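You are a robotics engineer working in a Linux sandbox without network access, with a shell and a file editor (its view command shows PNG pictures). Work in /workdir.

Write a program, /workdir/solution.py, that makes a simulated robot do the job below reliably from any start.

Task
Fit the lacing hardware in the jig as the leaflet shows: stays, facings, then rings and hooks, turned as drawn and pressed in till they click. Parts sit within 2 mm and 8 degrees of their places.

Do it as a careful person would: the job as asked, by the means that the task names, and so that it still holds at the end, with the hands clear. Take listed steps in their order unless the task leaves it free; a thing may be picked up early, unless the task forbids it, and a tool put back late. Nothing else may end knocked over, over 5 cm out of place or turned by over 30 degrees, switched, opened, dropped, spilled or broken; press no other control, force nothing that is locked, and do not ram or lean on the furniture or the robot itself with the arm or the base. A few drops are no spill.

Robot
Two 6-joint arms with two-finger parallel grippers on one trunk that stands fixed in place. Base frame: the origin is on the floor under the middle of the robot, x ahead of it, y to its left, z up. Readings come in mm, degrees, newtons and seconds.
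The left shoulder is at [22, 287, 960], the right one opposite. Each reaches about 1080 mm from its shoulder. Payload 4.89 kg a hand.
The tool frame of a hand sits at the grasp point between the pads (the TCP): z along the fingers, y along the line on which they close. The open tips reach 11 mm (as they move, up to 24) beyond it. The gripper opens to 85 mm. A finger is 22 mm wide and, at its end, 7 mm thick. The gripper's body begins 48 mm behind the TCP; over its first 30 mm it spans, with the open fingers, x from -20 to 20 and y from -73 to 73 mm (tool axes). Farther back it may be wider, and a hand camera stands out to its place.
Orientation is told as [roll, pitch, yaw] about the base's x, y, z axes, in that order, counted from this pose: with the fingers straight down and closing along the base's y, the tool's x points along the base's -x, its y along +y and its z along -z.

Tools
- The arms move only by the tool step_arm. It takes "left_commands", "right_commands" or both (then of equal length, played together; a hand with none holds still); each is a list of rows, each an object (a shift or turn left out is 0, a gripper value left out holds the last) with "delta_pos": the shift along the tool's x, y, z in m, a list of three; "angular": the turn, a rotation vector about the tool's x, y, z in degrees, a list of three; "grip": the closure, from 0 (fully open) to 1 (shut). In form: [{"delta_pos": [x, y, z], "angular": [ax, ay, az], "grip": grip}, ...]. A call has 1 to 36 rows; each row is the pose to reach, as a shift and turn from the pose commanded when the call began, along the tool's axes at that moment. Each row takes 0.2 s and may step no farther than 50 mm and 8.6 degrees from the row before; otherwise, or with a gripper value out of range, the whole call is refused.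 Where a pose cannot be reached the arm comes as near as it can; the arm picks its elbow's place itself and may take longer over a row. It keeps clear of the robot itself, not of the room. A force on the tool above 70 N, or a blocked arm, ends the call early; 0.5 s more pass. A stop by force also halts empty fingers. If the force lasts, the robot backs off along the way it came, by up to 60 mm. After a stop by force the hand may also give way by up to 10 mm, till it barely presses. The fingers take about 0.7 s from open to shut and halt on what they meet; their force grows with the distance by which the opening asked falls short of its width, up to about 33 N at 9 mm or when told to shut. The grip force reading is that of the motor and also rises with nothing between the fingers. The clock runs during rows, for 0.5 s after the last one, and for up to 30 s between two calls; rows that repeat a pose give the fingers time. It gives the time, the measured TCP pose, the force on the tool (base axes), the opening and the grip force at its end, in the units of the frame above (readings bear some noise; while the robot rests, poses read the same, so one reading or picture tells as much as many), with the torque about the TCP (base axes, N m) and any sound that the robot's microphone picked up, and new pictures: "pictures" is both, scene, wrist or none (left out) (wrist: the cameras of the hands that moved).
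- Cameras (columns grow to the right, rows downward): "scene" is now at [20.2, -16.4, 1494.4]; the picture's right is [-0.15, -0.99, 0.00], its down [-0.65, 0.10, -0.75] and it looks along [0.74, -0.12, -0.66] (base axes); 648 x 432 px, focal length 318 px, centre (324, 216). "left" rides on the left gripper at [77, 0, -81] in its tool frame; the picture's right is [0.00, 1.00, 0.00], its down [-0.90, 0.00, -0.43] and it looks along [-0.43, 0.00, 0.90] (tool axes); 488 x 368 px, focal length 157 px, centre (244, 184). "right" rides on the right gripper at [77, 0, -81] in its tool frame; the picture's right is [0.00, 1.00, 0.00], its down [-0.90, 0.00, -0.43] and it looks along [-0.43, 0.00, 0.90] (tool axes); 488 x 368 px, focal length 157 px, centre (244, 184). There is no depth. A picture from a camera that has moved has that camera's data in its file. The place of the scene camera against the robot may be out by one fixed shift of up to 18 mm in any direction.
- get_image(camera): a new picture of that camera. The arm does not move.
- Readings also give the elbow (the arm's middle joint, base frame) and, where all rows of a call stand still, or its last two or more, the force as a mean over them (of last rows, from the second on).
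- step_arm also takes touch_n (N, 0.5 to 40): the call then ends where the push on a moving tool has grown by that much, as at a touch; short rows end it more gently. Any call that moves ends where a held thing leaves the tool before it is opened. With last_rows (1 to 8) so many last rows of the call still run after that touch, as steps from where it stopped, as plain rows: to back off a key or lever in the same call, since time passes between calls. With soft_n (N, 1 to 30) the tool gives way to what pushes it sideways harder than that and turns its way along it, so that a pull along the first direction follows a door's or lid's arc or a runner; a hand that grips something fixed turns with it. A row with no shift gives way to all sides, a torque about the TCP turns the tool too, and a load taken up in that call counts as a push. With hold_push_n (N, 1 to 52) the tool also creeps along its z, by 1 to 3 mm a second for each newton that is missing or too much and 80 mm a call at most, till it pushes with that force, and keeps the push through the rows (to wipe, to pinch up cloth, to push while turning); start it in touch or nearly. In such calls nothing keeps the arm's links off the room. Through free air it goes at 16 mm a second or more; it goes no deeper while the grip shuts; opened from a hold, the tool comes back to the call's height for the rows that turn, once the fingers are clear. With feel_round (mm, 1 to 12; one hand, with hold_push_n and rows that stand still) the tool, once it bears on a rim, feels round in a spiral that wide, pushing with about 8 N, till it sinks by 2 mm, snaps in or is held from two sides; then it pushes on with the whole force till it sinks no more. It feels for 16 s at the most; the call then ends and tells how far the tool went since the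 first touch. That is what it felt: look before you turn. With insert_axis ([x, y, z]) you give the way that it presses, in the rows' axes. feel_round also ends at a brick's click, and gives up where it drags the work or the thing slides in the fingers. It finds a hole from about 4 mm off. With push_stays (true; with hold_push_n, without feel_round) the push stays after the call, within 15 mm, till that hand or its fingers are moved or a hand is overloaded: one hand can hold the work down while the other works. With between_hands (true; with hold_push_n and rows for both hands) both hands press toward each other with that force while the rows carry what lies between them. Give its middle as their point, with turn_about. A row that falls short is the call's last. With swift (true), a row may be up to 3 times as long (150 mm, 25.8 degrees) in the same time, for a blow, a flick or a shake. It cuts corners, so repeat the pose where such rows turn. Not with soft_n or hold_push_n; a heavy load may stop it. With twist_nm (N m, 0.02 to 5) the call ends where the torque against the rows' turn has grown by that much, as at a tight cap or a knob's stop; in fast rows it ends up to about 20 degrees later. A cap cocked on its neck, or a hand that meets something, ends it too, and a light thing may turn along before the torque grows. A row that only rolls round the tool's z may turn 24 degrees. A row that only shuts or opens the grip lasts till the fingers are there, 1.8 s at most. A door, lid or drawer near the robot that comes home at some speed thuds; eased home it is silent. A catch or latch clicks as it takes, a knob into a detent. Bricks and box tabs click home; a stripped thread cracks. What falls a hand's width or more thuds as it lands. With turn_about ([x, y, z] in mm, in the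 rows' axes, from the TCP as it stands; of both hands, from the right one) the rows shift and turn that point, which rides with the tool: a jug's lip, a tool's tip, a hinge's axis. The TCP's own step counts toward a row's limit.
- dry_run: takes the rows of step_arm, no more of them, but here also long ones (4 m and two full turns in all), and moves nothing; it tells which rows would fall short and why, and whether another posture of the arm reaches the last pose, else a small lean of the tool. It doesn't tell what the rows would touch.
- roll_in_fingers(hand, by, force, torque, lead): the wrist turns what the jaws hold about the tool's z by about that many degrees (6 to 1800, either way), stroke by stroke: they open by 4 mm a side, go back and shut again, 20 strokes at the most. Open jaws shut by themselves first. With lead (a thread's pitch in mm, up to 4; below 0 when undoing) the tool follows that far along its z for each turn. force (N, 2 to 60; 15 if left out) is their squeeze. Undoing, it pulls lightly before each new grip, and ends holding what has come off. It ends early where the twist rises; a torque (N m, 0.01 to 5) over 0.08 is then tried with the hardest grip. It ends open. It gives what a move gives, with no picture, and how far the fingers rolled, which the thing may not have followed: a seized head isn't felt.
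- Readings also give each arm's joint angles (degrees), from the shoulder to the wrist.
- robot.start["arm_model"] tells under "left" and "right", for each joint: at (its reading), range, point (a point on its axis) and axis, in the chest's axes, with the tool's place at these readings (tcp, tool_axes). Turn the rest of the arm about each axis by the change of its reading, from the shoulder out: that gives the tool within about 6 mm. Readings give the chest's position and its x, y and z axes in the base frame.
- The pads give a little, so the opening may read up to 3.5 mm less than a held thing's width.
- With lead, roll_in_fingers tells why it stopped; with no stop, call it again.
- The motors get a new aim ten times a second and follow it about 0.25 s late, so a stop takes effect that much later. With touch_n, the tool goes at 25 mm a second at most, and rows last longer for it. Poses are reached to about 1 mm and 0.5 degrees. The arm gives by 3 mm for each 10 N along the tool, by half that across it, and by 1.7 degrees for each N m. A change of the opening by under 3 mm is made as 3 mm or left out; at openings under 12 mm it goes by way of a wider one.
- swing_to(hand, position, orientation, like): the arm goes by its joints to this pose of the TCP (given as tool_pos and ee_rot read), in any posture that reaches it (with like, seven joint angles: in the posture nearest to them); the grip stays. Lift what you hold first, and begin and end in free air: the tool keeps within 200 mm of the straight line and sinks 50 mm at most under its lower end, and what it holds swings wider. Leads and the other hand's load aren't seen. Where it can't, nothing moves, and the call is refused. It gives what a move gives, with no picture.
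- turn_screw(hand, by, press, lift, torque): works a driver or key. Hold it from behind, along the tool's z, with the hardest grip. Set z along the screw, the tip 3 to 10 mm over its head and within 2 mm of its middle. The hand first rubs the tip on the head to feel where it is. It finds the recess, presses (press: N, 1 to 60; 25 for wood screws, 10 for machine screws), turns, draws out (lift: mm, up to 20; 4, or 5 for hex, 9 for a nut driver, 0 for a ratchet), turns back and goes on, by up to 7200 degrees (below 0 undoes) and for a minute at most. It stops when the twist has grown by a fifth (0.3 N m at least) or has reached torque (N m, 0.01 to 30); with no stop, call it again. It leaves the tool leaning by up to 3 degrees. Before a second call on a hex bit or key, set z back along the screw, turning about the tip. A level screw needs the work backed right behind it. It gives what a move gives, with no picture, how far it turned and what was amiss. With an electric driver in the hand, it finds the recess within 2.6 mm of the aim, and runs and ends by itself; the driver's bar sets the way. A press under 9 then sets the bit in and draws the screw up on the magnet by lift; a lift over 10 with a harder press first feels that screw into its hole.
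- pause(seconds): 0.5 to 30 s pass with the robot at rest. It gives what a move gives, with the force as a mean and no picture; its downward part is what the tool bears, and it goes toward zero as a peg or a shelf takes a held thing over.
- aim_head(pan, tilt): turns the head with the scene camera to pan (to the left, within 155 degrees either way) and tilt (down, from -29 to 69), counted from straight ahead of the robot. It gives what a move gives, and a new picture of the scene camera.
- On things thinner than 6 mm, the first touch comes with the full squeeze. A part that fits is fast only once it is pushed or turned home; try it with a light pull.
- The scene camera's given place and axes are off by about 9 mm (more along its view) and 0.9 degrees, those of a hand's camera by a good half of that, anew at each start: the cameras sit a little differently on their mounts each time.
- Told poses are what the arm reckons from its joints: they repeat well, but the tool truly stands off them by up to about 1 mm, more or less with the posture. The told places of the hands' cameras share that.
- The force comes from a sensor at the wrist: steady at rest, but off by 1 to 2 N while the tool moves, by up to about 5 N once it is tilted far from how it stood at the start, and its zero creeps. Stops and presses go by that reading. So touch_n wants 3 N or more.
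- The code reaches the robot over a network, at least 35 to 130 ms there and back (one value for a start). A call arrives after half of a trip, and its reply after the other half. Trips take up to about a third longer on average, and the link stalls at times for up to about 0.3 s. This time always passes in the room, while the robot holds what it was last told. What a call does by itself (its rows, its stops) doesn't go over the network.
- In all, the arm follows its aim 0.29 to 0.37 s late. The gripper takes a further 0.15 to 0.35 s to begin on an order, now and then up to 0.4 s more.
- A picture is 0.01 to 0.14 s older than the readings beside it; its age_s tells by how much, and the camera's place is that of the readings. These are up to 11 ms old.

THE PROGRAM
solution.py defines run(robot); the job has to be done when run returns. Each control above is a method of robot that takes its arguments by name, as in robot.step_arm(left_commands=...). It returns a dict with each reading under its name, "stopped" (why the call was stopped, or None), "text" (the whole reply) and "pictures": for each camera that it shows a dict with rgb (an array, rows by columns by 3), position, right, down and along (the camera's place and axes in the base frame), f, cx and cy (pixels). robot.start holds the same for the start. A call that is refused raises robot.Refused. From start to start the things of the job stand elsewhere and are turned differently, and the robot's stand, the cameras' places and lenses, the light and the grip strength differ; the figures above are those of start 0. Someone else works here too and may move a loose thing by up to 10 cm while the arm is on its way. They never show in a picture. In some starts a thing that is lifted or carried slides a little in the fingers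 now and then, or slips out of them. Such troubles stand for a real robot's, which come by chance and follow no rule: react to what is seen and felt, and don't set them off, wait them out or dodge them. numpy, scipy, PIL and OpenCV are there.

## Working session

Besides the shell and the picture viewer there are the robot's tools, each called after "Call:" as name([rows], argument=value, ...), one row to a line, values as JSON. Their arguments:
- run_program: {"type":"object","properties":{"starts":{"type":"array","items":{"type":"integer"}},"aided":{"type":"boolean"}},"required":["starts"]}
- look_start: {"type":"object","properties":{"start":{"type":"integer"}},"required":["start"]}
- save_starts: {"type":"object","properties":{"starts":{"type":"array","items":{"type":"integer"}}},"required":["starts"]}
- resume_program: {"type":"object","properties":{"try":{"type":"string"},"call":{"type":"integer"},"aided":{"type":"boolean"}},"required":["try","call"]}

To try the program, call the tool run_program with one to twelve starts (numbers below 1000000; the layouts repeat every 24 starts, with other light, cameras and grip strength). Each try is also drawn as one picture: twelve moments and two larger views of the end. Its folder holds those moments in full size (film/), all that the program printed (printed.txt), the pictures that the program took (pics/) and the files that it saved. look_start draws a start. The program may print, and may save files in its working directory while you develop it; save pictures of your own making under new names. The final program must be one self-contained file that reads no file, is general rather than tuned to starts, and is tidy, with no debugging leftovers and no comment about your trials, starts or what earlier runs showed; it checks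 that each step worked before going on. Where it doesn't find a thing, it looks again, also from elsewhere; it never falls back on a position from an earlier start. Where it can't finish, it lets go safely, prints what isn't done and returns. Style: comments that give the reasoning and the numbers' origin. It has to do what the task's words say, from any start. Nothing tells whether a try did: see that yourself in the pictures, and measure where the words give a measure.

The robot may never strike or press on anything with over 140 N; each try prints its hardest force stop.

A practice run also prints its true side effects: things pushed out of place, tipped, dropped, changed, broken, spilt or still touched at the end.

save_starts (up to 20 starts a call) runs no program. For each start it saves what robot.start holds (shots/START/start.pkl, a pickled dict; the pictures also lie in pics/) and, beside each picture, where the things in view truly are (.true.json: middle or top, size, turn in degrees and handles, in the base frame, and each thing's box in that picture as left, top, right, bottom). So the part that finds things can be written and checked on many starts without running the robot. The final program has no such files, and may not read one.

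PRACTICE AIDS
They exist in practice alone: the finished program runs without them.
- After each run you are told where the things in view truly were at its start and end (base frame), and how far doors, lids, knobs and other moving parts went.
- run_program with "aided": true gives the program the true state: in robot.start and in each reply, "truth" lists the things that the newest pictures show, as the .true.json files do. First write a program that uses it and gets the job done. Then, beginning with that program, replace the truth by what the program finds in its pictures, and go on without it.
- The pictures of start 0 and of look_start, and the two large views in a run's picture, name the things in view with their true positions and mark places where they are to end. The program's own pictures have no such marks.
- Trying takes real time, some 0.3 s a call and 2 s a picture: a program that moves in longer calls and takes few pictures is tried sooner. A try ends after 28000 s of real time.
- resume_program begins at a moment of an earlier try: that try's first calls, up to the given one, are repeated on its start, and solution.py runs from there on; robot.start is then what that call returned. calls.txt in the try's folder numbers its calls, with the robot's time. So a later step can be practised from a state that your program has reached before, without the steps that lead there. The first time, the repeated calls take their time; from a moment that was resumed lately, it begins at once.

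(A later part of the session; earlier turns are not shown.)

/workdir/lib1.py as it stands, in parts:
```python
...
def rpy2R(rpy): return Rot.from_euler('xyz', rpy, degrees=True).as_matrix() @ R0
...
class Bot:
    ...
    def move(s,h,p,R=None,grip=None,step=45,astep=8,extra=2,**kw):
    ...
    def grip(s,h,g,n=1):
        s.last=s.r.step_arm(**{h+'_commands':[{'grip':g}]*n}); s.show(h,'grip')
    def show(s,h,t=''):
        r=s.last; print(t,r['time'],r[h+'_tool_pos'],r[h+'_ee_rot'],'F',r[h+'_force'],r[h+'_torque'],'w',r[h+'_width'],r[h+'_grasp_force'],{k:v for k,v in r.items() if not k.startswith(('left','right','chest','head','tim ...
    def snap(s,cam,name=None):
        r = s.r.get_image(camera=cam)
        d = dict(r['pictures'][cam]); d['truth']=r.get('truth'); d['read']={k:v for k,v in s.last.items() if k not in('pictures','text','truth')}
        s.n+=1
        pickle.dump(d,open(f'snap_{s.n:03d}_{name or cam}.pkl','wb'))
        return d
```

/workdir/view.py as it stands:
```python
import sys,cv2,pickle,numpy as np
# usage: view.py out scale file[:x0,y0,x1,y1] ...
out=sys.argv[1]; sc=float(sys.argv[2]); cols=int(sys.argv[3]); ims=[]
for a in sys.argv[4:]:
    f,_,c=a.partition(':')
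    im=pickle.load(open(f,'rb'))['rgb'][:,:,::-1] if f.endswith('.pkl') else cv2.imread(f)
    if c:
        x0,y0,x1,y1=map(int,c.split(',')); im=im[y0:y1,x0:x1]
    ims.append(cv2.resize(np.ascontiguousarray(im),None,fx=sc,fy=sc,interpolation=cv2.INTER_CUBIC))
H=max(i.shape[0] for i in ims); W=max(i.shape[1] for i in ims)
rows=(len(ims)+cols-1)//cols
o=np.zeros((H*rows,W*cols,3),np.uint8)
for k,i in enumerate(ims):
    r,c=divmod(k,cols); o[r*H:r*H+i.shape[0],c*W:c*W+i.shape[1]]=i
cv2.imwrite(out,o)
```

Call:
run_program(starts=[0], aided=true)

```text
start 0: the program ran to its end; ended at 112 s after 79 calls; force stops 0; side effects: none; picture: runs/007_start0/film.png
truly, at the start (base frame, mm): white backing stay middle [698.0, 121.0, 777.0], turned -90.0 degrees; leather facing middle [649.0, 121.0, 777.0], turned -90.0 degrees; white backing stay middle [766.0, 121.0, 777.0], turned 90.0 degrees; leather facing middle [815.0, 121.0, 777.0], turned 90.0 degrees; brass lace ring middle [634.0, -164.0, 768.0], turned -49.0 degrees; brass lace ring middle [621.0, -444.0, 765.0], turned 170.0 degrees; brass lace ring middle [834.0, -171.0, 768.0], turned 78.0 degrees; brass lace ring middle [712.0, -321.0, 778.0], turned -90.0 degrees; brass lace ring middle [695.0, -455.0, 768.0], turned -80.0 degrees; brass lace ring middle [840.0, -394.0, 767.0], turned 97.0 degrees; silver speed hook middle [626.0, -364.0, 767.0], turned 152.0 degrees; silver speed hook middle [625.0, -322.0, 767.0], turned 174.0 degrees; silver speed hook middle [751.0, -393.0, 779.0], turned -90.0 degrees; silver speed hook middle [848.0, -335.0, 769.0], turned -47.0 degrees; silver speed hook middle [632.0, -55.0, 774.0], turned 96.0 degrees; black locking hook middle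 [688.0, -255.0, 775.0], turned 26.0 degrees
truly, at the end (base frame, mm): white backing stay middle [698.0, 121.0, 777.0], turned -90.0 degrees; leather facing middle [649.0, 121.0, 777.0], turned -90.0 degrees; white backing stay middle [766.0, 121.0, 777.0], turned 90.0 degrees; leather facing middle [815.0, 121.0, 777.0], turned 90.0 degrees; brass lace ring middle [635.0, -162.0, 768.0], turned -49.0 degrees; brass lace ring middle [765.0, -424.0, 768.0], turned -29.0 degrees; brass lace ring middle [621.0, -444.0, 765.0], turned 170.0 degrees; brass lace ring middle [832.0, -170.0, 768.0], turned 76.0 degrees; brass lace ring middle [718.0, -322.0, 783.0], turned -91.0 degrees; brass lace ring middle [695.0, -455.0, 768.0], turned -80.0 degrees; brass lace ring middle [840.0, -394.0, 767.0], turned 97.0 degrees; silver speed hook middle [626.0, -364.0, 767.0], turned 152.0 degrees; silver speed hook middle [625.0, -322.0, 767.0], turned 175.0 degrees; silver speed hook middle [753.0, -393.0, 783.0], turned -90.0 degrees; silver speed hook middle [848.0, -335.0, 769.0], turned -47.0 degrees; black locking hook middle [802.0, -420.0, 775.0], turned 178.0 degrees
ot: [0.1, 0.1, 0.1]
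right_force: [1.1, 0.2, 0.2]
right_torque: [-0.05, 0.16, 0.0]
right_width: 28.7
right_grasp_force: 32.5
right_joint angles: [17.1, 23.7, 0.0, 81.5, 105.1, 89.9, 17.0]
right_elbow: [220.9, -363.1, 1349.1]
left joints allow a turn about the tool's z of: [350.0, 0.0]
chest position: [-0.0, 0.2, 960.0]
chest axes: [[1.0, 0.0, 0.0], [0.0, 1.0, -0.0001], [0.0, 0.0001, 1.0]]
head pan, tilt: [-8.8, 41.1]
stopped stopped in row 9 (right hand): the force on the tool changed by as much as was asked; the commanded pose now lies on the row's line, as far along as the tool got
back 64.2 [713.7, -320.0, 812.1] [0.1, 0.3, 89.8] F [0.9, 0.0, 0.4] [0.03, 0.14, 0.01] w 28.7 32.7 {}
grip 65.4 [713.7, -320.1, 812.1] [0.1, 0.3, 89.8] F [0.9, -0.2, -0.2] [0.04, 0.13, 0.01] w 42.0 0.0 {}
hook 71.4 [751.4, -392.4, 804.3] [0.1, 0.3, 90.3] F [1.0, 0.1, -0.2] [-0.01, 0.14, 0.0] w 30.1 0.1 {}
grip 72.9 [751.4, -392.3, 804.3] [0.1, 0.3, 90.3] F [1.2, 0.2, -0.3] [-0.02, 0.17, 0.01] w 16.4 32.8 {}
lift 75.2 [752.0, -393.2, 829.2] [-0.1, 0.0, 89.8] F [0.7, -0.1, -1.1] [0.03, 0.11, -0.03] w 16.4 33.0 {}
look 82.5 [629.3, -88.9, 906.5] [-67.9, 85.7, 66.8] F [0.7, 3.6, 0.5] [0.05, 0.01, -0.4] w 85.0 0.0 {}
time: 82.5
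left_tool_pos: [629.3, -88.9, 906.5]
left_ee_rot: [-67.9, 85.7, 66.8]
left_force: [0.7, 3.6, 0.5]
left_torque: [0.05, 0.01, -0.4]
left_width: 85.0
left_grasp_force: 0.0
left_joint angles: [25.3, 58.8, 0.0, 100.5, 247.6, 70.0, 175.5]
left_elbow: [386.0, 257.9, 1180.0]
left hand out of reach, approached as far as the arm can: row 2 (row 2: joint 6 at its end (1 is at the shoulder); short by 10.0 mm and 3.0 degrees)
right_tool_pos: [639.2, -100.2, 1004.7]
right_ee_rot: [0.2, -0.1, 0.3]
right_force: [1.1, -0.1, -0.2]
right_torque: [0.01, 0.16, -0.01]
right_width: 14.0
right_grasp_force: 33.1
right_joint angles: [17.2, 23.5, 0.0, 81.8, 105.4, 89.9, 16.9]
right_elbow: [220.0, -363.0, 1349.9]
left joints allow a turn about the tool's z of: [350.0, 0.0]
chest position: [-0.0, -0.0, 960.0]
chest axes: [[1.0, -0.0001, 0.0], [0.0001, 1.0, 0.0001], [0.0, -0.0001, 1.0]]
head pan, tilt: [-8.8, 41.1]
stopped stopped in row 10 (right hand): the force on the tool changed by as much as was asked; the commanded pose now lies on the row's line, as far along as the tool got
back 109.0 [751.1, -392.2, 814.3] [-0.1, 0.2, 89.8] F [1.0, 0.3, -0.6] [-0.03, 0.14, 0.0] w 14.0 32.6 {}
grip 110.4 [751.1, -392.2, 814.3] [-0.1, 0.2, 89.8] F [0.9, 0.2, -0.8] [-0.01, 0.12, 0.0] w 42.7 0.1 {}
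```

```bash
cd /workdir; grep -v -E "^(left_|right_|chest|head|time)" runs/007_start0/printed.txt | cut -c1-170 | head -30; ls runs/007_start0/*.pkl | xargs -n1 basename | tr '\n' ' '; python3 view.py tmp/a.png 2.4 5 $(for f in runs/007_start0/snap_*ring.pkl runs/007_start0/snap_*silver.pkl; do echo $f:164,200,324,360; done); python3 view.py tmp/b.png 3.5 4 $(for f in runs/007_start0/snap_*right.pkl; do echo $f:174,170,314,300; done)
```

```text
no extra 4.9 [713.2, -321.0, 849.4] [0.3, 0.1, 90.0] F [0.8, -0.3, -0.5] [0.05, 0.11, 0.0] w 42.3 0.1 {}
pause 6.0 [713.4, -321.3, 849.8] [0.2, 0.0, 90.0] F [0.7, 0.1, -0.2] [-0.01, 0.1, -0.01] w 42.3 0.0 {}
pause 7.0 [713.4, -321.3, 849.8] [0.2, 0.1, 90.0] F [0.6, -0.1, -0.4] [0.0, 0.07, -0.01] w 42.3 0.0 {}
again 8.3 [713.3, -321.2, 849.8] [-0.3, 0.1, 90.0] F [0.5, -0.1, -0.5] [-0.01, 0.07, 0.0] w 42.3 0.1 {}
again 9.5 [712.8, -320.6, 850.6] [0.1, -0.5, 90.0] F [0.5, 0.1, -0.1] [-0.03, 0.04, -0.01] w 42.3 0.0 {}
small 0.3 10.8 [713.4, -321.0, 850.6] [-0.3, 0.2, 90.0] F [0.3, 0.0, -0.5] [0.02, 0.06, -0.01] w 42.3 0.2 {}
small 0.6 12.0 [713.8, -319.9, 849.5] [0.2, 0.1, 90.0] F [0.6, -0.5, -0.2] [0.06, 0.07, -0.01] w 42.3 0.0 {}
small 0.9 13.3 [713.7, -320.1, 851.3] [0.2, 0.1, 90.0] F [1.0, -0.5, -0.3] [0.07, 0.13, 0.0] w 42.3 0.0 {}
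small 0.6 14.6 [713.1, -320.7, 850.5] [-0.2, -0.2, 90.0] F [0.3, -0.5, 0.0] [0.07, 0.02, -0.01] w 42.3 0.1 {}
small 0.3 15.8 [713.1, -320.6, 850.4] [-0.1, 0.3, 90.0] F [0.6, -0.2, -0.2] [0.02, 0.07, 0.0] w 42.3 0.1 {}
small 0 17.1 [713.2, -320.7, 850.4] [0.3, -0.3, 90.0] F [1.2, 0.2, -0.4] [-0.03, 0.14, 0.0] w 42.3 0.0 {}
down 18.4 [713.3, -321.7, 815.2] [-0.1, 0.3, 90.0] F [0.7, 0.0, -0.1] [0.01, 0.1, 0.0] w 42.3 0.1 {}
stopped stopped in row 10 (right hand): the force on the tool changed by as much as was asked; the commanded pose now lies on the row's line, as far along as the tool got
touch 20.9 [713.6, -320.5, 801.4] [-0.1, -0.2, 90.0] F [0.7, -0.1, 0.3] [0.05, 0.12, 0.01] w 42.3 0.3 {}
right joints allow a turn about the tool's z of: [260.0, -80.0]
stopped in row 10 (right hand): the force on the tool changed by as much as was asked; the commanded pose now lies on the row's line, as far along as the tool got
up 22.2 [713.5, -320.6, 803.3] [-0.1, -0.2, 90.0] F [0.4, -0.6, -0.6] [0.1, 0.07, -0.01] w 42.3 0.2 {}
grip 23.6 [712.2, -320.7, 803.4] [0.2, 0.2, 90.0] F [-2.9, 0.2, 0.4] [0.11, 0.1, -0.02] w 28.7 33.1 {}
lift 25.7 [714.6, -320.4, 827.0] [-0.1, -0.2, 90.0] F [0.9, 0.4, -0.4] [-0.04, 0.12, -0.01] w 28.7 33.0 {}
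look 38.2 [627.6, -86.4, 906.9] [-68.8, 85.7, 66.2] F [1.0, 3.8, 0.3] [0.02, -0.01, -0.46] w 85.0 0.0 {}
left hand out of reach, approached as far as the arm can: row 2 (row 2: joint 6 at its end (1 is at the shoulder); short by 44.0 mm and 4.0 degrees)
left joints allow a turn about the tool's z of: [350.0, 0.0]
stopped stopped in row 9 (right hand): the force on the tool changed by as much as was asked; the commanded pose now lies on the row's line, as far along as the tool got
back 64.2 [713.7, -320.0, 812.1] [0.1, 0.3, 89.8] F [0.9, 0.0, 0.4] [0.03, 0.14, 0.01] w 28.7 32.7 {}
grip 65.4 [713.7, -320.1, 812.1] [0.1, 0.3, 89.8] F [0.9, -0.2, -0.2] [0.04, 0.13, 0.01] w 42.0 0.0 {}
hook 71.4 [751.4, -392.4, 804.3] [0.1, 0.3, 90.3] F [1.0, 0.1, -0.2] [-0.01, 0.14, 0.0] w 30.1 0.1 {}
grip 72.9 [751.4, -392.3, 804.3] [0.1, 0.3, 90.3] F [1.2, 0.2, -0.3] [-0.02, 0.17, 0.01] w 16.4 32.8 {}
lift 75.2 [752.0, -393.2, 829.2] [-0.1, 0.0, 89.8] F [0.7, -0.1, -1.1] [0.03, 0.11, -0.03] w 16.4 33.0 {}
look 82.5 [629.3, -88.9, 906.5] [-67.9, 85.7, 66.8] F [0.7, 3.6, 0.5] [0.05, 0.01, -0.4] w 85.0 0.0 {}
left hand out of reach, approached as far as the arm can: row 2 (row 2: joint 6 at its end (1 is at the shoulder); short by 10.0 mm and 3.0 degrees)
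snap_001_right.pkl snap_002_right.pkl snap_003_right.pkl snap_004_right.pkl snap_005_ring.pkl snap_006_ring.pkl snap_007_ring.pkl snap_008_ring.pkl snap_009_ring.pkl snap_010_ring.pkl snap_011_ring.pkl snap_012_right.pkl snap_013_right.pkl snap_014_right.pkl snap_015_right.pkl snap_016_silver.pkl snap_017_silver.pkl snap_018_silver.pkl snap_019_silver.pkl snap_020_silver.pkl snap_021_silver.pkl snap_022_silver.pkl snap_023_right.pkl snap_024_right.pkl 
```

View /workdir/tmp/a.png

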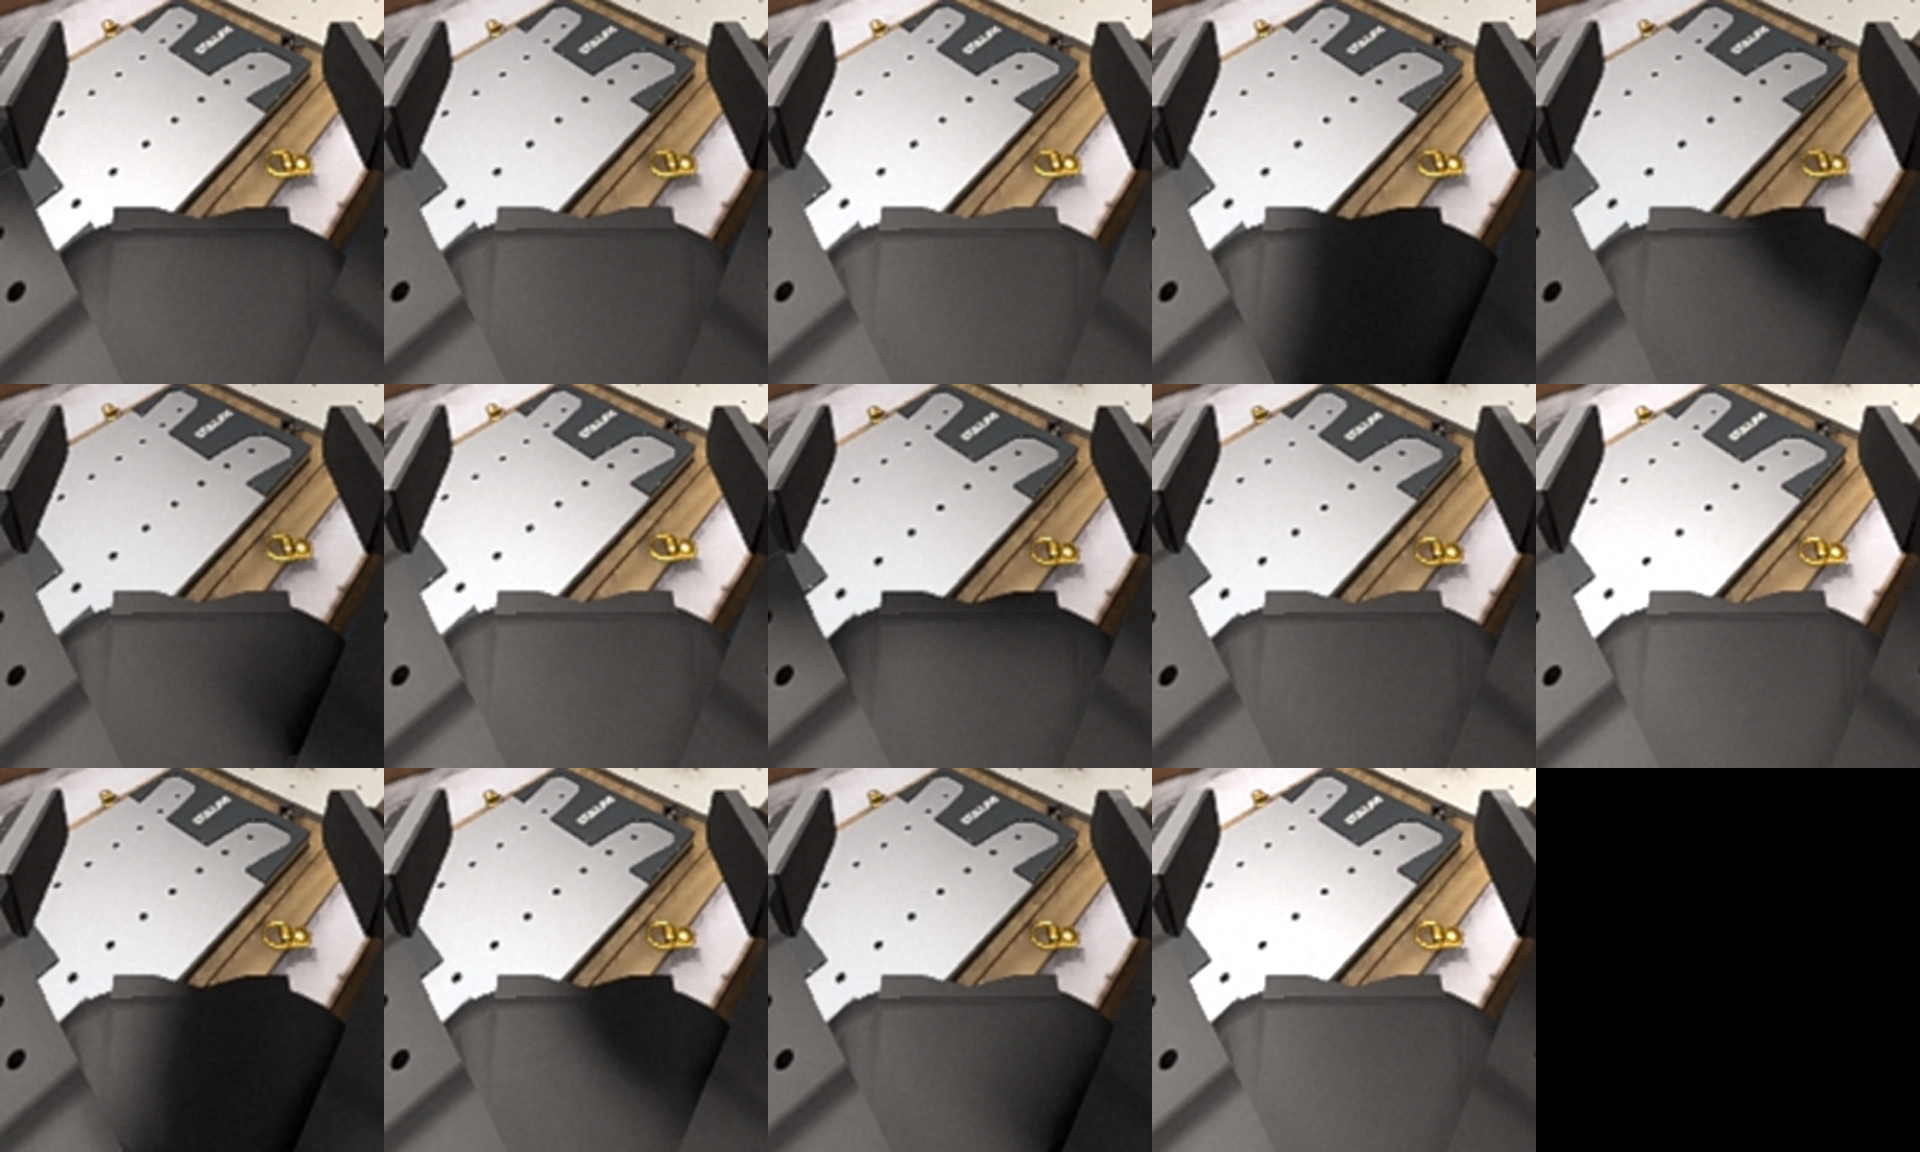

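View /workdir/tmp/b.png

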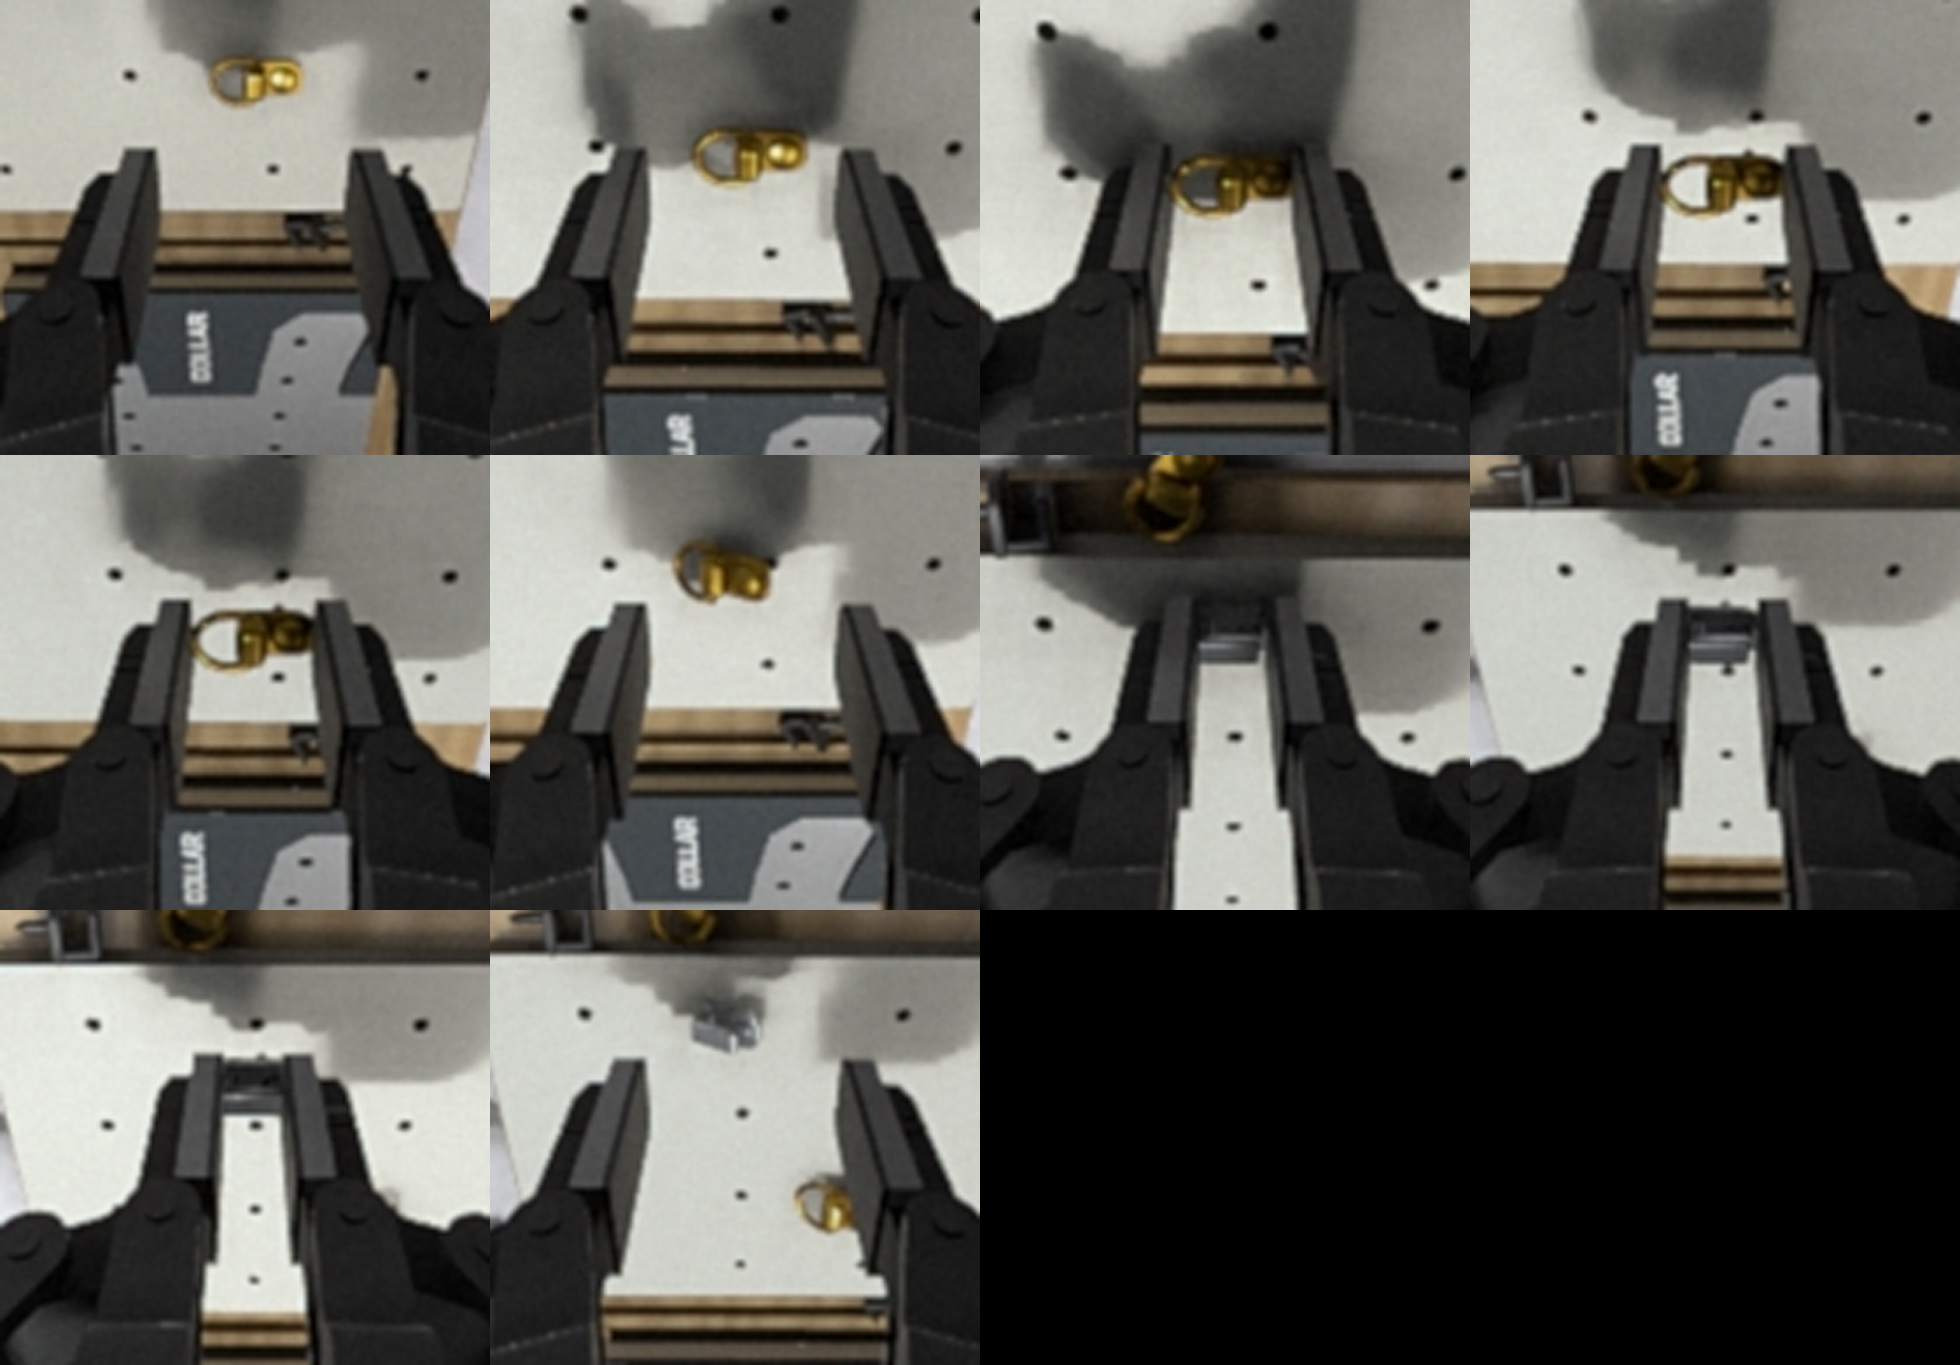

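```bash
cd /workdir; python3 view.py tmp/a.png 2.4 5 $(for f in runs/007_start0/snap_*ring.pkl runs/007_start0/snap_*silver.pkl; do echo $f:164,20,324,180; done)
```

```text
(no output)
```

View /workdir/tmp/a.png

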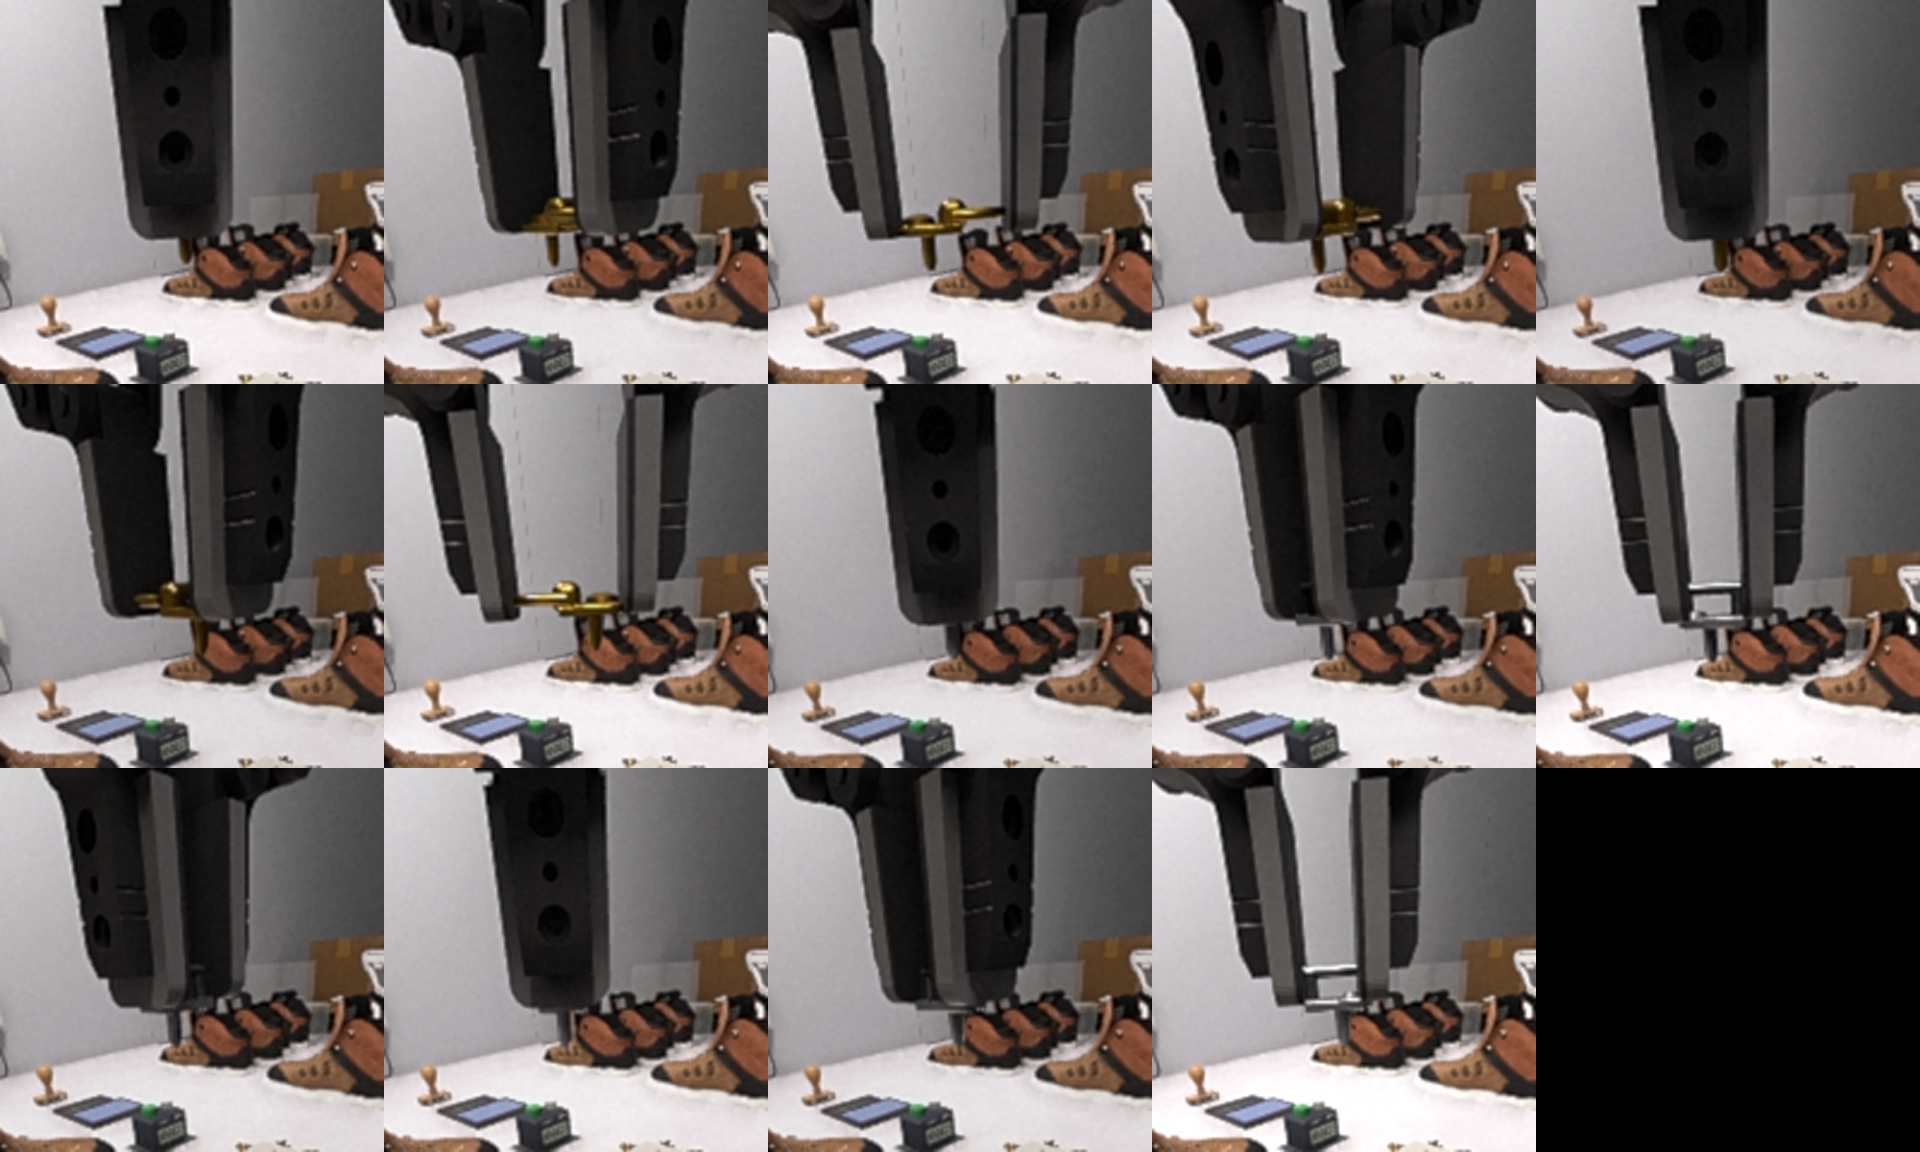

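```bash
cd /workdir; cat lib1.py > solution.py; cat >> solution.py <<'EOF'
def run(robot):
    b=Bot(robot); h='right'
    R=rpy2R([0,0,0])
    b.move(h,[713,-321,850],R,grip=.5)
    def rel(d,n=3,tag='',**kw):
        b.last=robot.step_arm(right_commands=[{'delta_pos':list(np.array(d)*[-1,1,-1]/1000)}]*n,**kw)
        c[:]+=d
        print(tag,d,n,(np.array(b.last['right_tool_pos'])-c).round(2),b.last['right_ee_rot'],b.last['right_joint angles'])
    c=np.array([713.,-321,850])
    for k in range(3): rel([0,0,0])
    for k in range(3): rel([10,0,0]); rel([-10,0,0])
    for k in range(6): rel([0.2,0,0])
    for k in range(4): rel([0,0.02,0])
    for k in range(3): rel([0,0,-5],n=8); rel([0,0,5],n=8)
    for k in range(3): rel([0,0,-5],n=1,tag='touch',touch_n=5); rel([0,0,5],n=1,tag='touch',touch_n=5)
    h='left'; R=rpy2R([0,0,90])
    b.move('right',[600,-400,950],rpy2R([0,0,0]))
    p=np.array([732-22-1.6,121+30,775+23.7])
    b.move(h,p+[0,0,40],R,grip=.55); b.snap(h)
    b.move(h,p,R,step=4,touch_n=4); b.show(h,'at'); b.grip(h,1); b.snap(h)
    b.move(h,p+[0,0,40],R,step=8); b.show(h,'up'); b.snap(h)
    q=np.array([732-30-1.6,-120+30+.5,783+23.7+2])
    b.move(h,q+[0,0,30],R); b.move(h,q+[0,0,7],R,step=8); b.show(h,'over'); b.snap(h)
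    b.move(h,q,R,step=1,touch_n=3); b.show(h,'down'); b.snap(h)
    b.grip(h,.55); b.move(h,q+[0,0,20],R,step=8); b.snap(h)
    b.move(h,[790,-140,830],rpy2R([0,15,0])); b.snap(h)
EOF
```

```text
(no output)
```

Call:
run_program(starts=[0], aided=true)

```text
start 0: the program ran to its end; ended at 69 s after 50 calls; force stops 0; side effects: none; picture: runs/008_start0/film.png
truly, at the start (base frame, mm): white backing stay middle [698.0, 121.0, 777.0], turned -90.0 degrees; leather facing middle [649.0, 121.0, 777.0], turned -90.0 degrees; white backing stay middle [766.0, 121.0, 777.0], turned 90.0 degrees; leather facing middle [815.0, 121.0, 777.0], turned 90.0 degrees; brass lace ring middle [634.0, -164.0, 768.0], turned -49.0 degrees; brass lace ring middle [621.0, -444.0, 765.0], turned 170.0 degrees; brass lace ring middle [834.0, -171.0, 768.0], turned 78.0 degrees; brass lace ring middle [712.0, -321.0, 778.0], turned -90.0 degrees; brass lace ring middle [695.0, -455.0, 768.0], turned -80.0 degrees; brass lace ring middle [840.0, -394.0, 767.0], turned 97.0 degrees; silver speed hook middle [626.0, -364.0, 767.0], turned 152.0 degrees; silver speed hook middle [625.0, -322.0, 767.0], turned 174.0 degrees; silver speed hook middle [751.0, -393.0, 779.0], turned -90.0 degrees; silver speed hook middle [848.0, -335.0, 769.0], turned -47.0 degrees; silver speed hook middle [632.0, -55.0, 774.0], turned 96.0 degrees; black locking hook middle [688.0, -255.0, 775.0], turned 26.0 degrees
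truly, at the end (base frame, mm): white backing stay middle [692.0, -131.0, 789.0], turned -89.0 degrees; leather facing middle [649.0, 121.0, 777.0], turned -90.0 degrees; white backing stay middle [766.0, 121.0, 777.0], turned 90.0 degrees; leather facing middle [815.0, 121.0, 777.0], turned 90.0 degrees; brass lace ring middle [634.0, -163.0, 768.0], turned -50.0 degrees; brass lace ring middle [764.0, -424.0, 768.0], turned -25.0 degrees; brass lace ring middle [845.0, -272.0, 765.0], turned 27.0 degrees; brass lace ring middle [621.0, -444.0, 765.0], turned 170.0 degrees; brass lace ring middle [833.0, -170.0, 768.0], turned 81.0 degrees; brass lace ring middle [712.0, -321.0, 778.0], turned -90.0 degrees; brass lace ring middle [695.0, -455.0, 768.0], turned -80.0 degrees; brass lace ring middle [840.0, -394.0, 767.0], turned 97.0 degrees; silver speed hook middle [626.0, -364.0, 767.0], turned 152.0 degrees; silver speed hook middle [625.0, -322.0, 767.0], turned 175.0 degrees; silver speed hook middle [827.0, -95.0, 774.0], turned -95.0 degrees; silver speed hook middle [751.0, -393.0, 779.0], turned -90.0 degrees
truly, parts that move: detector switch slides from 0 (shut) to 16 (open) mm: 0 at the start, 0 to 0 on the way, 0 at the end; boot tongue turns from 0 (shut) to 75 (open) degrees: -0 at the start, -0 to -0 on the way, -0 at the end; count key slides from 0 (shut) to 6 (open) mm: -0 at the start, -0 to -0 on the way, -0 at the end
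.2, 0, 0] 3 [ 0.1 -0.1  0. ] [-0.1, 0.0, 0.1] [-3.1, 32.5, 0.0, 92.9, 125.3, 90.1, -3.2]
 [0.2, 0, 0] 3 [-0.1 -0.1  0. ] [-0.1, 0.0, 0.1] [-3.1, 32.5, 0.0, 92.9, 125.3, 90.1, -3.2]
 [0, 0.02, 0] 3 [-0.1  -0.12  0.  ] [-0.1, 0.0, 0.1] [-3.1, 32.5, 0.0, 92.9, 125.3, 90.1, -3.2]
 [0, 0.02, 0] 3 [-0.1  -0.14  0.  ] [-0.1, 0.0, 0.1] [-3.1, 32.5, 0.0, 92.9, 125.3, 90.1, -3.2]
 [0, 0.02, 0] 3 [-0.1  -0.16  0.  ] [-0.1, 0.0, 0.1] [-3.1, 32.5, 0.0, 92.9, 125.3, 90.1, -3.2]
 [0, 0.02, 0] 3 [-0.1  -0.18  0.  ] [-0.1, 0.0, 0.1] [-3.1, 32.5, 0.0, 92.9, 125.3, 90.1, -3.2]
 [0, 0, -5] 8 [-0.   -0.18 -0.3 ] [-0.1, 0.0, 0.1] [-3.1, 32.9, 0.0, 93.1, 125.9, 90.1, -3.2]
 [0, 0, 5] 8 [-0.3   0.02  0.  ] [-0.1, 0.0, 0.1] [-3.1, 32.5, 0.0, 92.9, 125.3, 90.1, -3.2]
 [0, 0, -5] 8 [-0.   -0.18 -0.2 ] [-0.1, 0.0, 0.1] [-3.1, 32.8, 0.0, 93.1, 125.9, 90.1, -3.2]
 [0, 0, 5] 8 [ 0.2  -0.18 -0.2 ] [-0.1, 0.0, 0.1] [-3.1, 32.5, 0.0, 92.8, 125.3, 90.1, -3.2]
 [0, 0, -5] 8 [ 0.1  -0.28 -0.4 ] [-0.1, 0.0, 0.1] [-3.1, 32.9, 0.0, 93.1, 125.9, 90.1, -3.2]
 [0, 0, 5] 8 [-0.   -0.08 -0.1 ] [-0.1, 0.0, 0.1] [-3.1, 32.5, 0.0, 92.8, 125.3, 90.1, -3.2]
touch [0, 0, -5] 1 [-0.1  -0.08 -0.3 ] [-0.1, 0.0, 0.1] [-3.1, 32.9, 0.0, 93.1, 125.9, 90.1, -3.2]
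touch [0, 0, 5] 1 [-0.   -0.18 -0.3 ] [-0.1, 0.0, 0.1] [-3.1, 32.5, 0.0, 92.9, 125.4, 90.1, -3.2]
touch [0, 0, -5] 1 [-0.   -0.08 -0.4 ] [-0.1, 0.0, 0.1] [-3.1, 32.9, 0.0, 93.1, 125.9, 90.1, -3.2]
touch [0, 0, 5] 1 [-0.   -0.18 -0.3 ] [-0.1, 0.0, 0.1] [-3.1, 32.5, 0.0, 92.9, 125.4, 90.1, -3.2]
touch [0, 0, -5] 1 [-0.   -0.08 -0.4 ] [-0.1, 0.0, 0.1] [-3.1, 32.9, 0.0, 93.1, 125.9, 90.1, -3.2]
touch [0, 0, 5] 1 [-0.1   0.02 -0.4 ] [-0.1, 0.0, 0.1] [-3.1, 32.5, 0.0, 92.9, 125.4, 90.1, -3.2]
at 54.0 [708.9, 152.0, 799.4] [0.0, -0.2, 89.9] F [-0.4, -0.1, 0.4] [0.01, -0.07, 0.01] w 38.8 0.0 {}
grip 55.2 [708.9, 152.0, 799.4] [0.1, 0.3, 89.9] F [-0.2, 0.0, 0.5] [0.0, -0.05, 0.02] w 27.6 32.9 {}
up 57.3 [707.9, 150.4, 838.2] [0.0, -0.2, 89.9] F [-0.6, 0.0, -0.9] [0.02, -0.09, 0.0] w 27.6 32.6 {}
over 61.3 [700.6, -88.9, 816.0] [-0.2, 0.2, 90.0] F [0.4, -0.2, 0.5] [0.03, 0.05, 0.02] w 27.6 33.2 {}
stopped stopped in row 9 (left hand): the force on the tool changed by as much as was asked; the commanded pose now lies on the row's line, as far along as the tool got
down 63.7 [700.9, -89.1, 810.7] [0.2, -0.4, 90.0] F [0.2, 0.1, 0.5] [-0.06, 0.02, 0.01] w 27.6 32.3 {}
grip 65.0 [701.0, -89.0, 810.7] [0.2, -0.4, 90.0] F [0.2, 0.0, 0.3] [-0.01, 0.03, 0.02] w 38.5 0.0 {}
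```

```bash
cd /workdir; d=$(ls -d runs/* | tail -1); cat $d/printed.txt | cut -c1-150 | head -32; python3 view.py tmp/a.png 1.35 3 $d/snap_00[2-7]*
```

```text
 [0, 0, 0] 3 [ 0.3 -0.2  0. ] [-0.1, 0.0, 0.1] [-3.1, 32.4, 0.0, 93.0, 125.4, 90.1, -3.2]
 [0, 0, 0] 3 [ 0.2 -0.2  0. ] [-0.1, 0.0, 0.1] [-3.1, 32.4, 0.0, 93.0, 125.4, 90.1, -3.2]
 [0, 0, 0] 3 [ 0.2 -0.2  0. ] [-0.1, 0.0, 0.1] [-3.1, 32.4, 0.0, 93.0, 125.4, 90.1, -3.2]
 [10, 0, 0] 3 [-0.4 -0.4  0. ] [-0.1, 0.0, 0.1] [-3.1, 33.4, 0.0, 91.2, 124.6, 90.1, -3.2]
 [-10, 0, 0] 3 [-0.2  0.   0.1] [-0.1, 0.0, 0.1] [-3.1, 32.3, 0.0, 93.1, 125.4, 90.1, -3.2]
 [10, 0, 0] 3 [ 0.6 -0.6  0.1] [-0.1, 0.0, 0.1] [-3.1, 33.5, 0.0, 91.1, 124.5, 90.1, -3.2]
 [-10, 0, 0] 3 [ 0.   0.  -0.3] [-0.1, 0.0, 0.1] [-3.1, 32.3, 0.0, 93.1, 125.4, 90.1, -3.2]
 [10, 0, 0] 3 [-0.1 -0.2  0.2] [-0.1, 0.0, 0.1] [-3.0, 33.4, 0.0, 91.2, 124.6, 90.1, -3.2]
 [-10, 0, 0] 3 [ 0.  -0.1 -0.3] [-0.1, 0.0, 0.1] [-3.1, 32.4, 0.0, 93.0, 125.4, 90.1, -3.2]
 [0.2, 0, 0] 3 [-0.2 -0.1 -0.3] [-0.1, 0.0, 0.1] [-3.1, 32.4, 0.0, 93.0, 125.4, 90.1, -3.2]
 [0.2, 0, 0] 3 [-0.4 -0.1 -0.3] [-0.1, 0.0, 0.1] [-3.1, 32.4, 0.0, 93.0, 125.4, 90.1, -3.2]
 [0.2, 0, 0] 3 [ 0.4 -0.1  0. ] [-0.1, 0.0, 0.1] [-3.1, 32.5, 0.0, 92.9, 125.3, 90.1, -3.2]
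 [0.2, 0, 0] 3 [ 0.3 -0.1  0. ] [-0.1, 0.0, 0.1] [-3.1, 32.5, 0.0, 92.9, 125.3, 90.1, -3.2]
 [0.2, 0, 0] 3 [ 0.1 -0.1  0. ] [-0.1, 0.0, 0.1] [-3.1, 32.5, 0.0, 92.9, 125.3, 90.1, -3.2]
 [0.2, 0, 0] 3 [-0.1 -0.1  0. ] [-0.1, 0.0, 0.1] [-3.1, 32.5, 0.0, 92.9, 125.3, 90.1, -3.2]
 [0, 0.02, 0] 3 [-0.1  -0.12  0.  ] [-0.1, 0.0, 0.1] [-3.1, 32.5, 0.0, 92.9, 125.3, 90.1, -3.2]
 [0, 0.02, 0] 3 [-0.1  -0.14  0.  ] [-0.1, 0.0, 0.1] [-3.1, 32.5, 0.0, 92.9, 125.3, 90.1, -3.2]
 [0, 0.02, 0] 3 [-0.1  -0.16  0.  ] [-0.1, 0.0, 0.1] [-3.1, 32.5, 0.0, 92.9, 125.3, 90.1, -3.2]
 [0, 0.02, 0] 3 [-0.1  -0.18  0.  ] [-0.1, 0.0, 0.1] [-3.1, 32.5, 0.0, 92.9, 125.3, 90.1, -3.2]
 [0, 0, -5] 8 [-0.   -0.18 -0.3 ] [-0.1, 0.0, 0.1] [-3.1, 32.9, 0.0, 93.1, 125.9, 90.1, -3.2]
 [0, 0, 5] 8 [-0.3   0.02  0.  ] [-0.1, 0.0, 0.1] [-3.1, 32.5, 0.0, 92.9, 125.3, 90.1, -3.2]
 [0, 0, -5] 8 [-0.   -0.18 -0.2 ] [-0.1, 0.0, 0.1] [-3.1, 32.8, 0.0, 93.1, 125.9, 90.1, -3.2]
 [0, 0, 5] 8 [ 0.2  -0.18 -0.2 ] [-0.1, 0.0, 0.1] [-3.1, 32.5, 0.0, 92.8, 125.3, 90.1, -3.2]
 [0, 0, -5] 8 [ 0.1  -0.28 -0.4 ] [-0.1, 0.0, 0.1] [-3.1, 32.9, 0.0, 93.1, 125.9, 90.1, -3.2]
 [0, 0, 5] 8 [-0.   -0.08 -0.1 ] [-0.1, 0.0, 0.1] [-3.1, 32.5, 0.0, 92.8, 125.3, 90.1, -3.2]
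touch [0, 0, -5] 1 [-0.1  -0.08 -0.3 ] [-0.1, 0.0, 0.1] [-3.1, 32.9, 0.0, 93.1, 125.9, 90.1, -3.2]
touch [0, 0, 5] 1 [-0.   -0.18 -0.3 ] [-0.1, 0.0, 0.1] [-3.1, 32.5, 0.0, 92.9, 125.4, 90.1, -3.2]
touch [0, 0, -5] 1 [-0.   -0.08 -0.4 ] [-0.1, 0.0, 0.1] [-3.1, 32.9, 0.0, 93.1, 125.9, 90.1, -3.2]
touch [0, 0, 5] 1 [-0.   -0.18 -0.3 ] [-0.1, 0.0, 0.1] [-3.1, 32.5, 0.0, 92.9, 125.4, 90.1, -3.2]
touch [0, 0, -5] 1 [-0.   -0.08 -0.4 ] [-0.1, 0.0, 0.1] [-3.1, 32.9, 0.0, 93.1, 125.9, 90.1, -3.2]
touch [0, 0, 5] 1 [-0.1   0.02 -0.4 ] [-0.1, 0.0, 0.1] [-3.1, 32.5, 0.0, 92.9, 125.4, 90.1, -3.2]
at 54.0 [708.9, 152.0, 799.4] [0.0, -0.2, 89.9] F [-0.4, -0.1, 0.4] [0.01, -0.07, 0.01] w 38.8 0.0 {}
```

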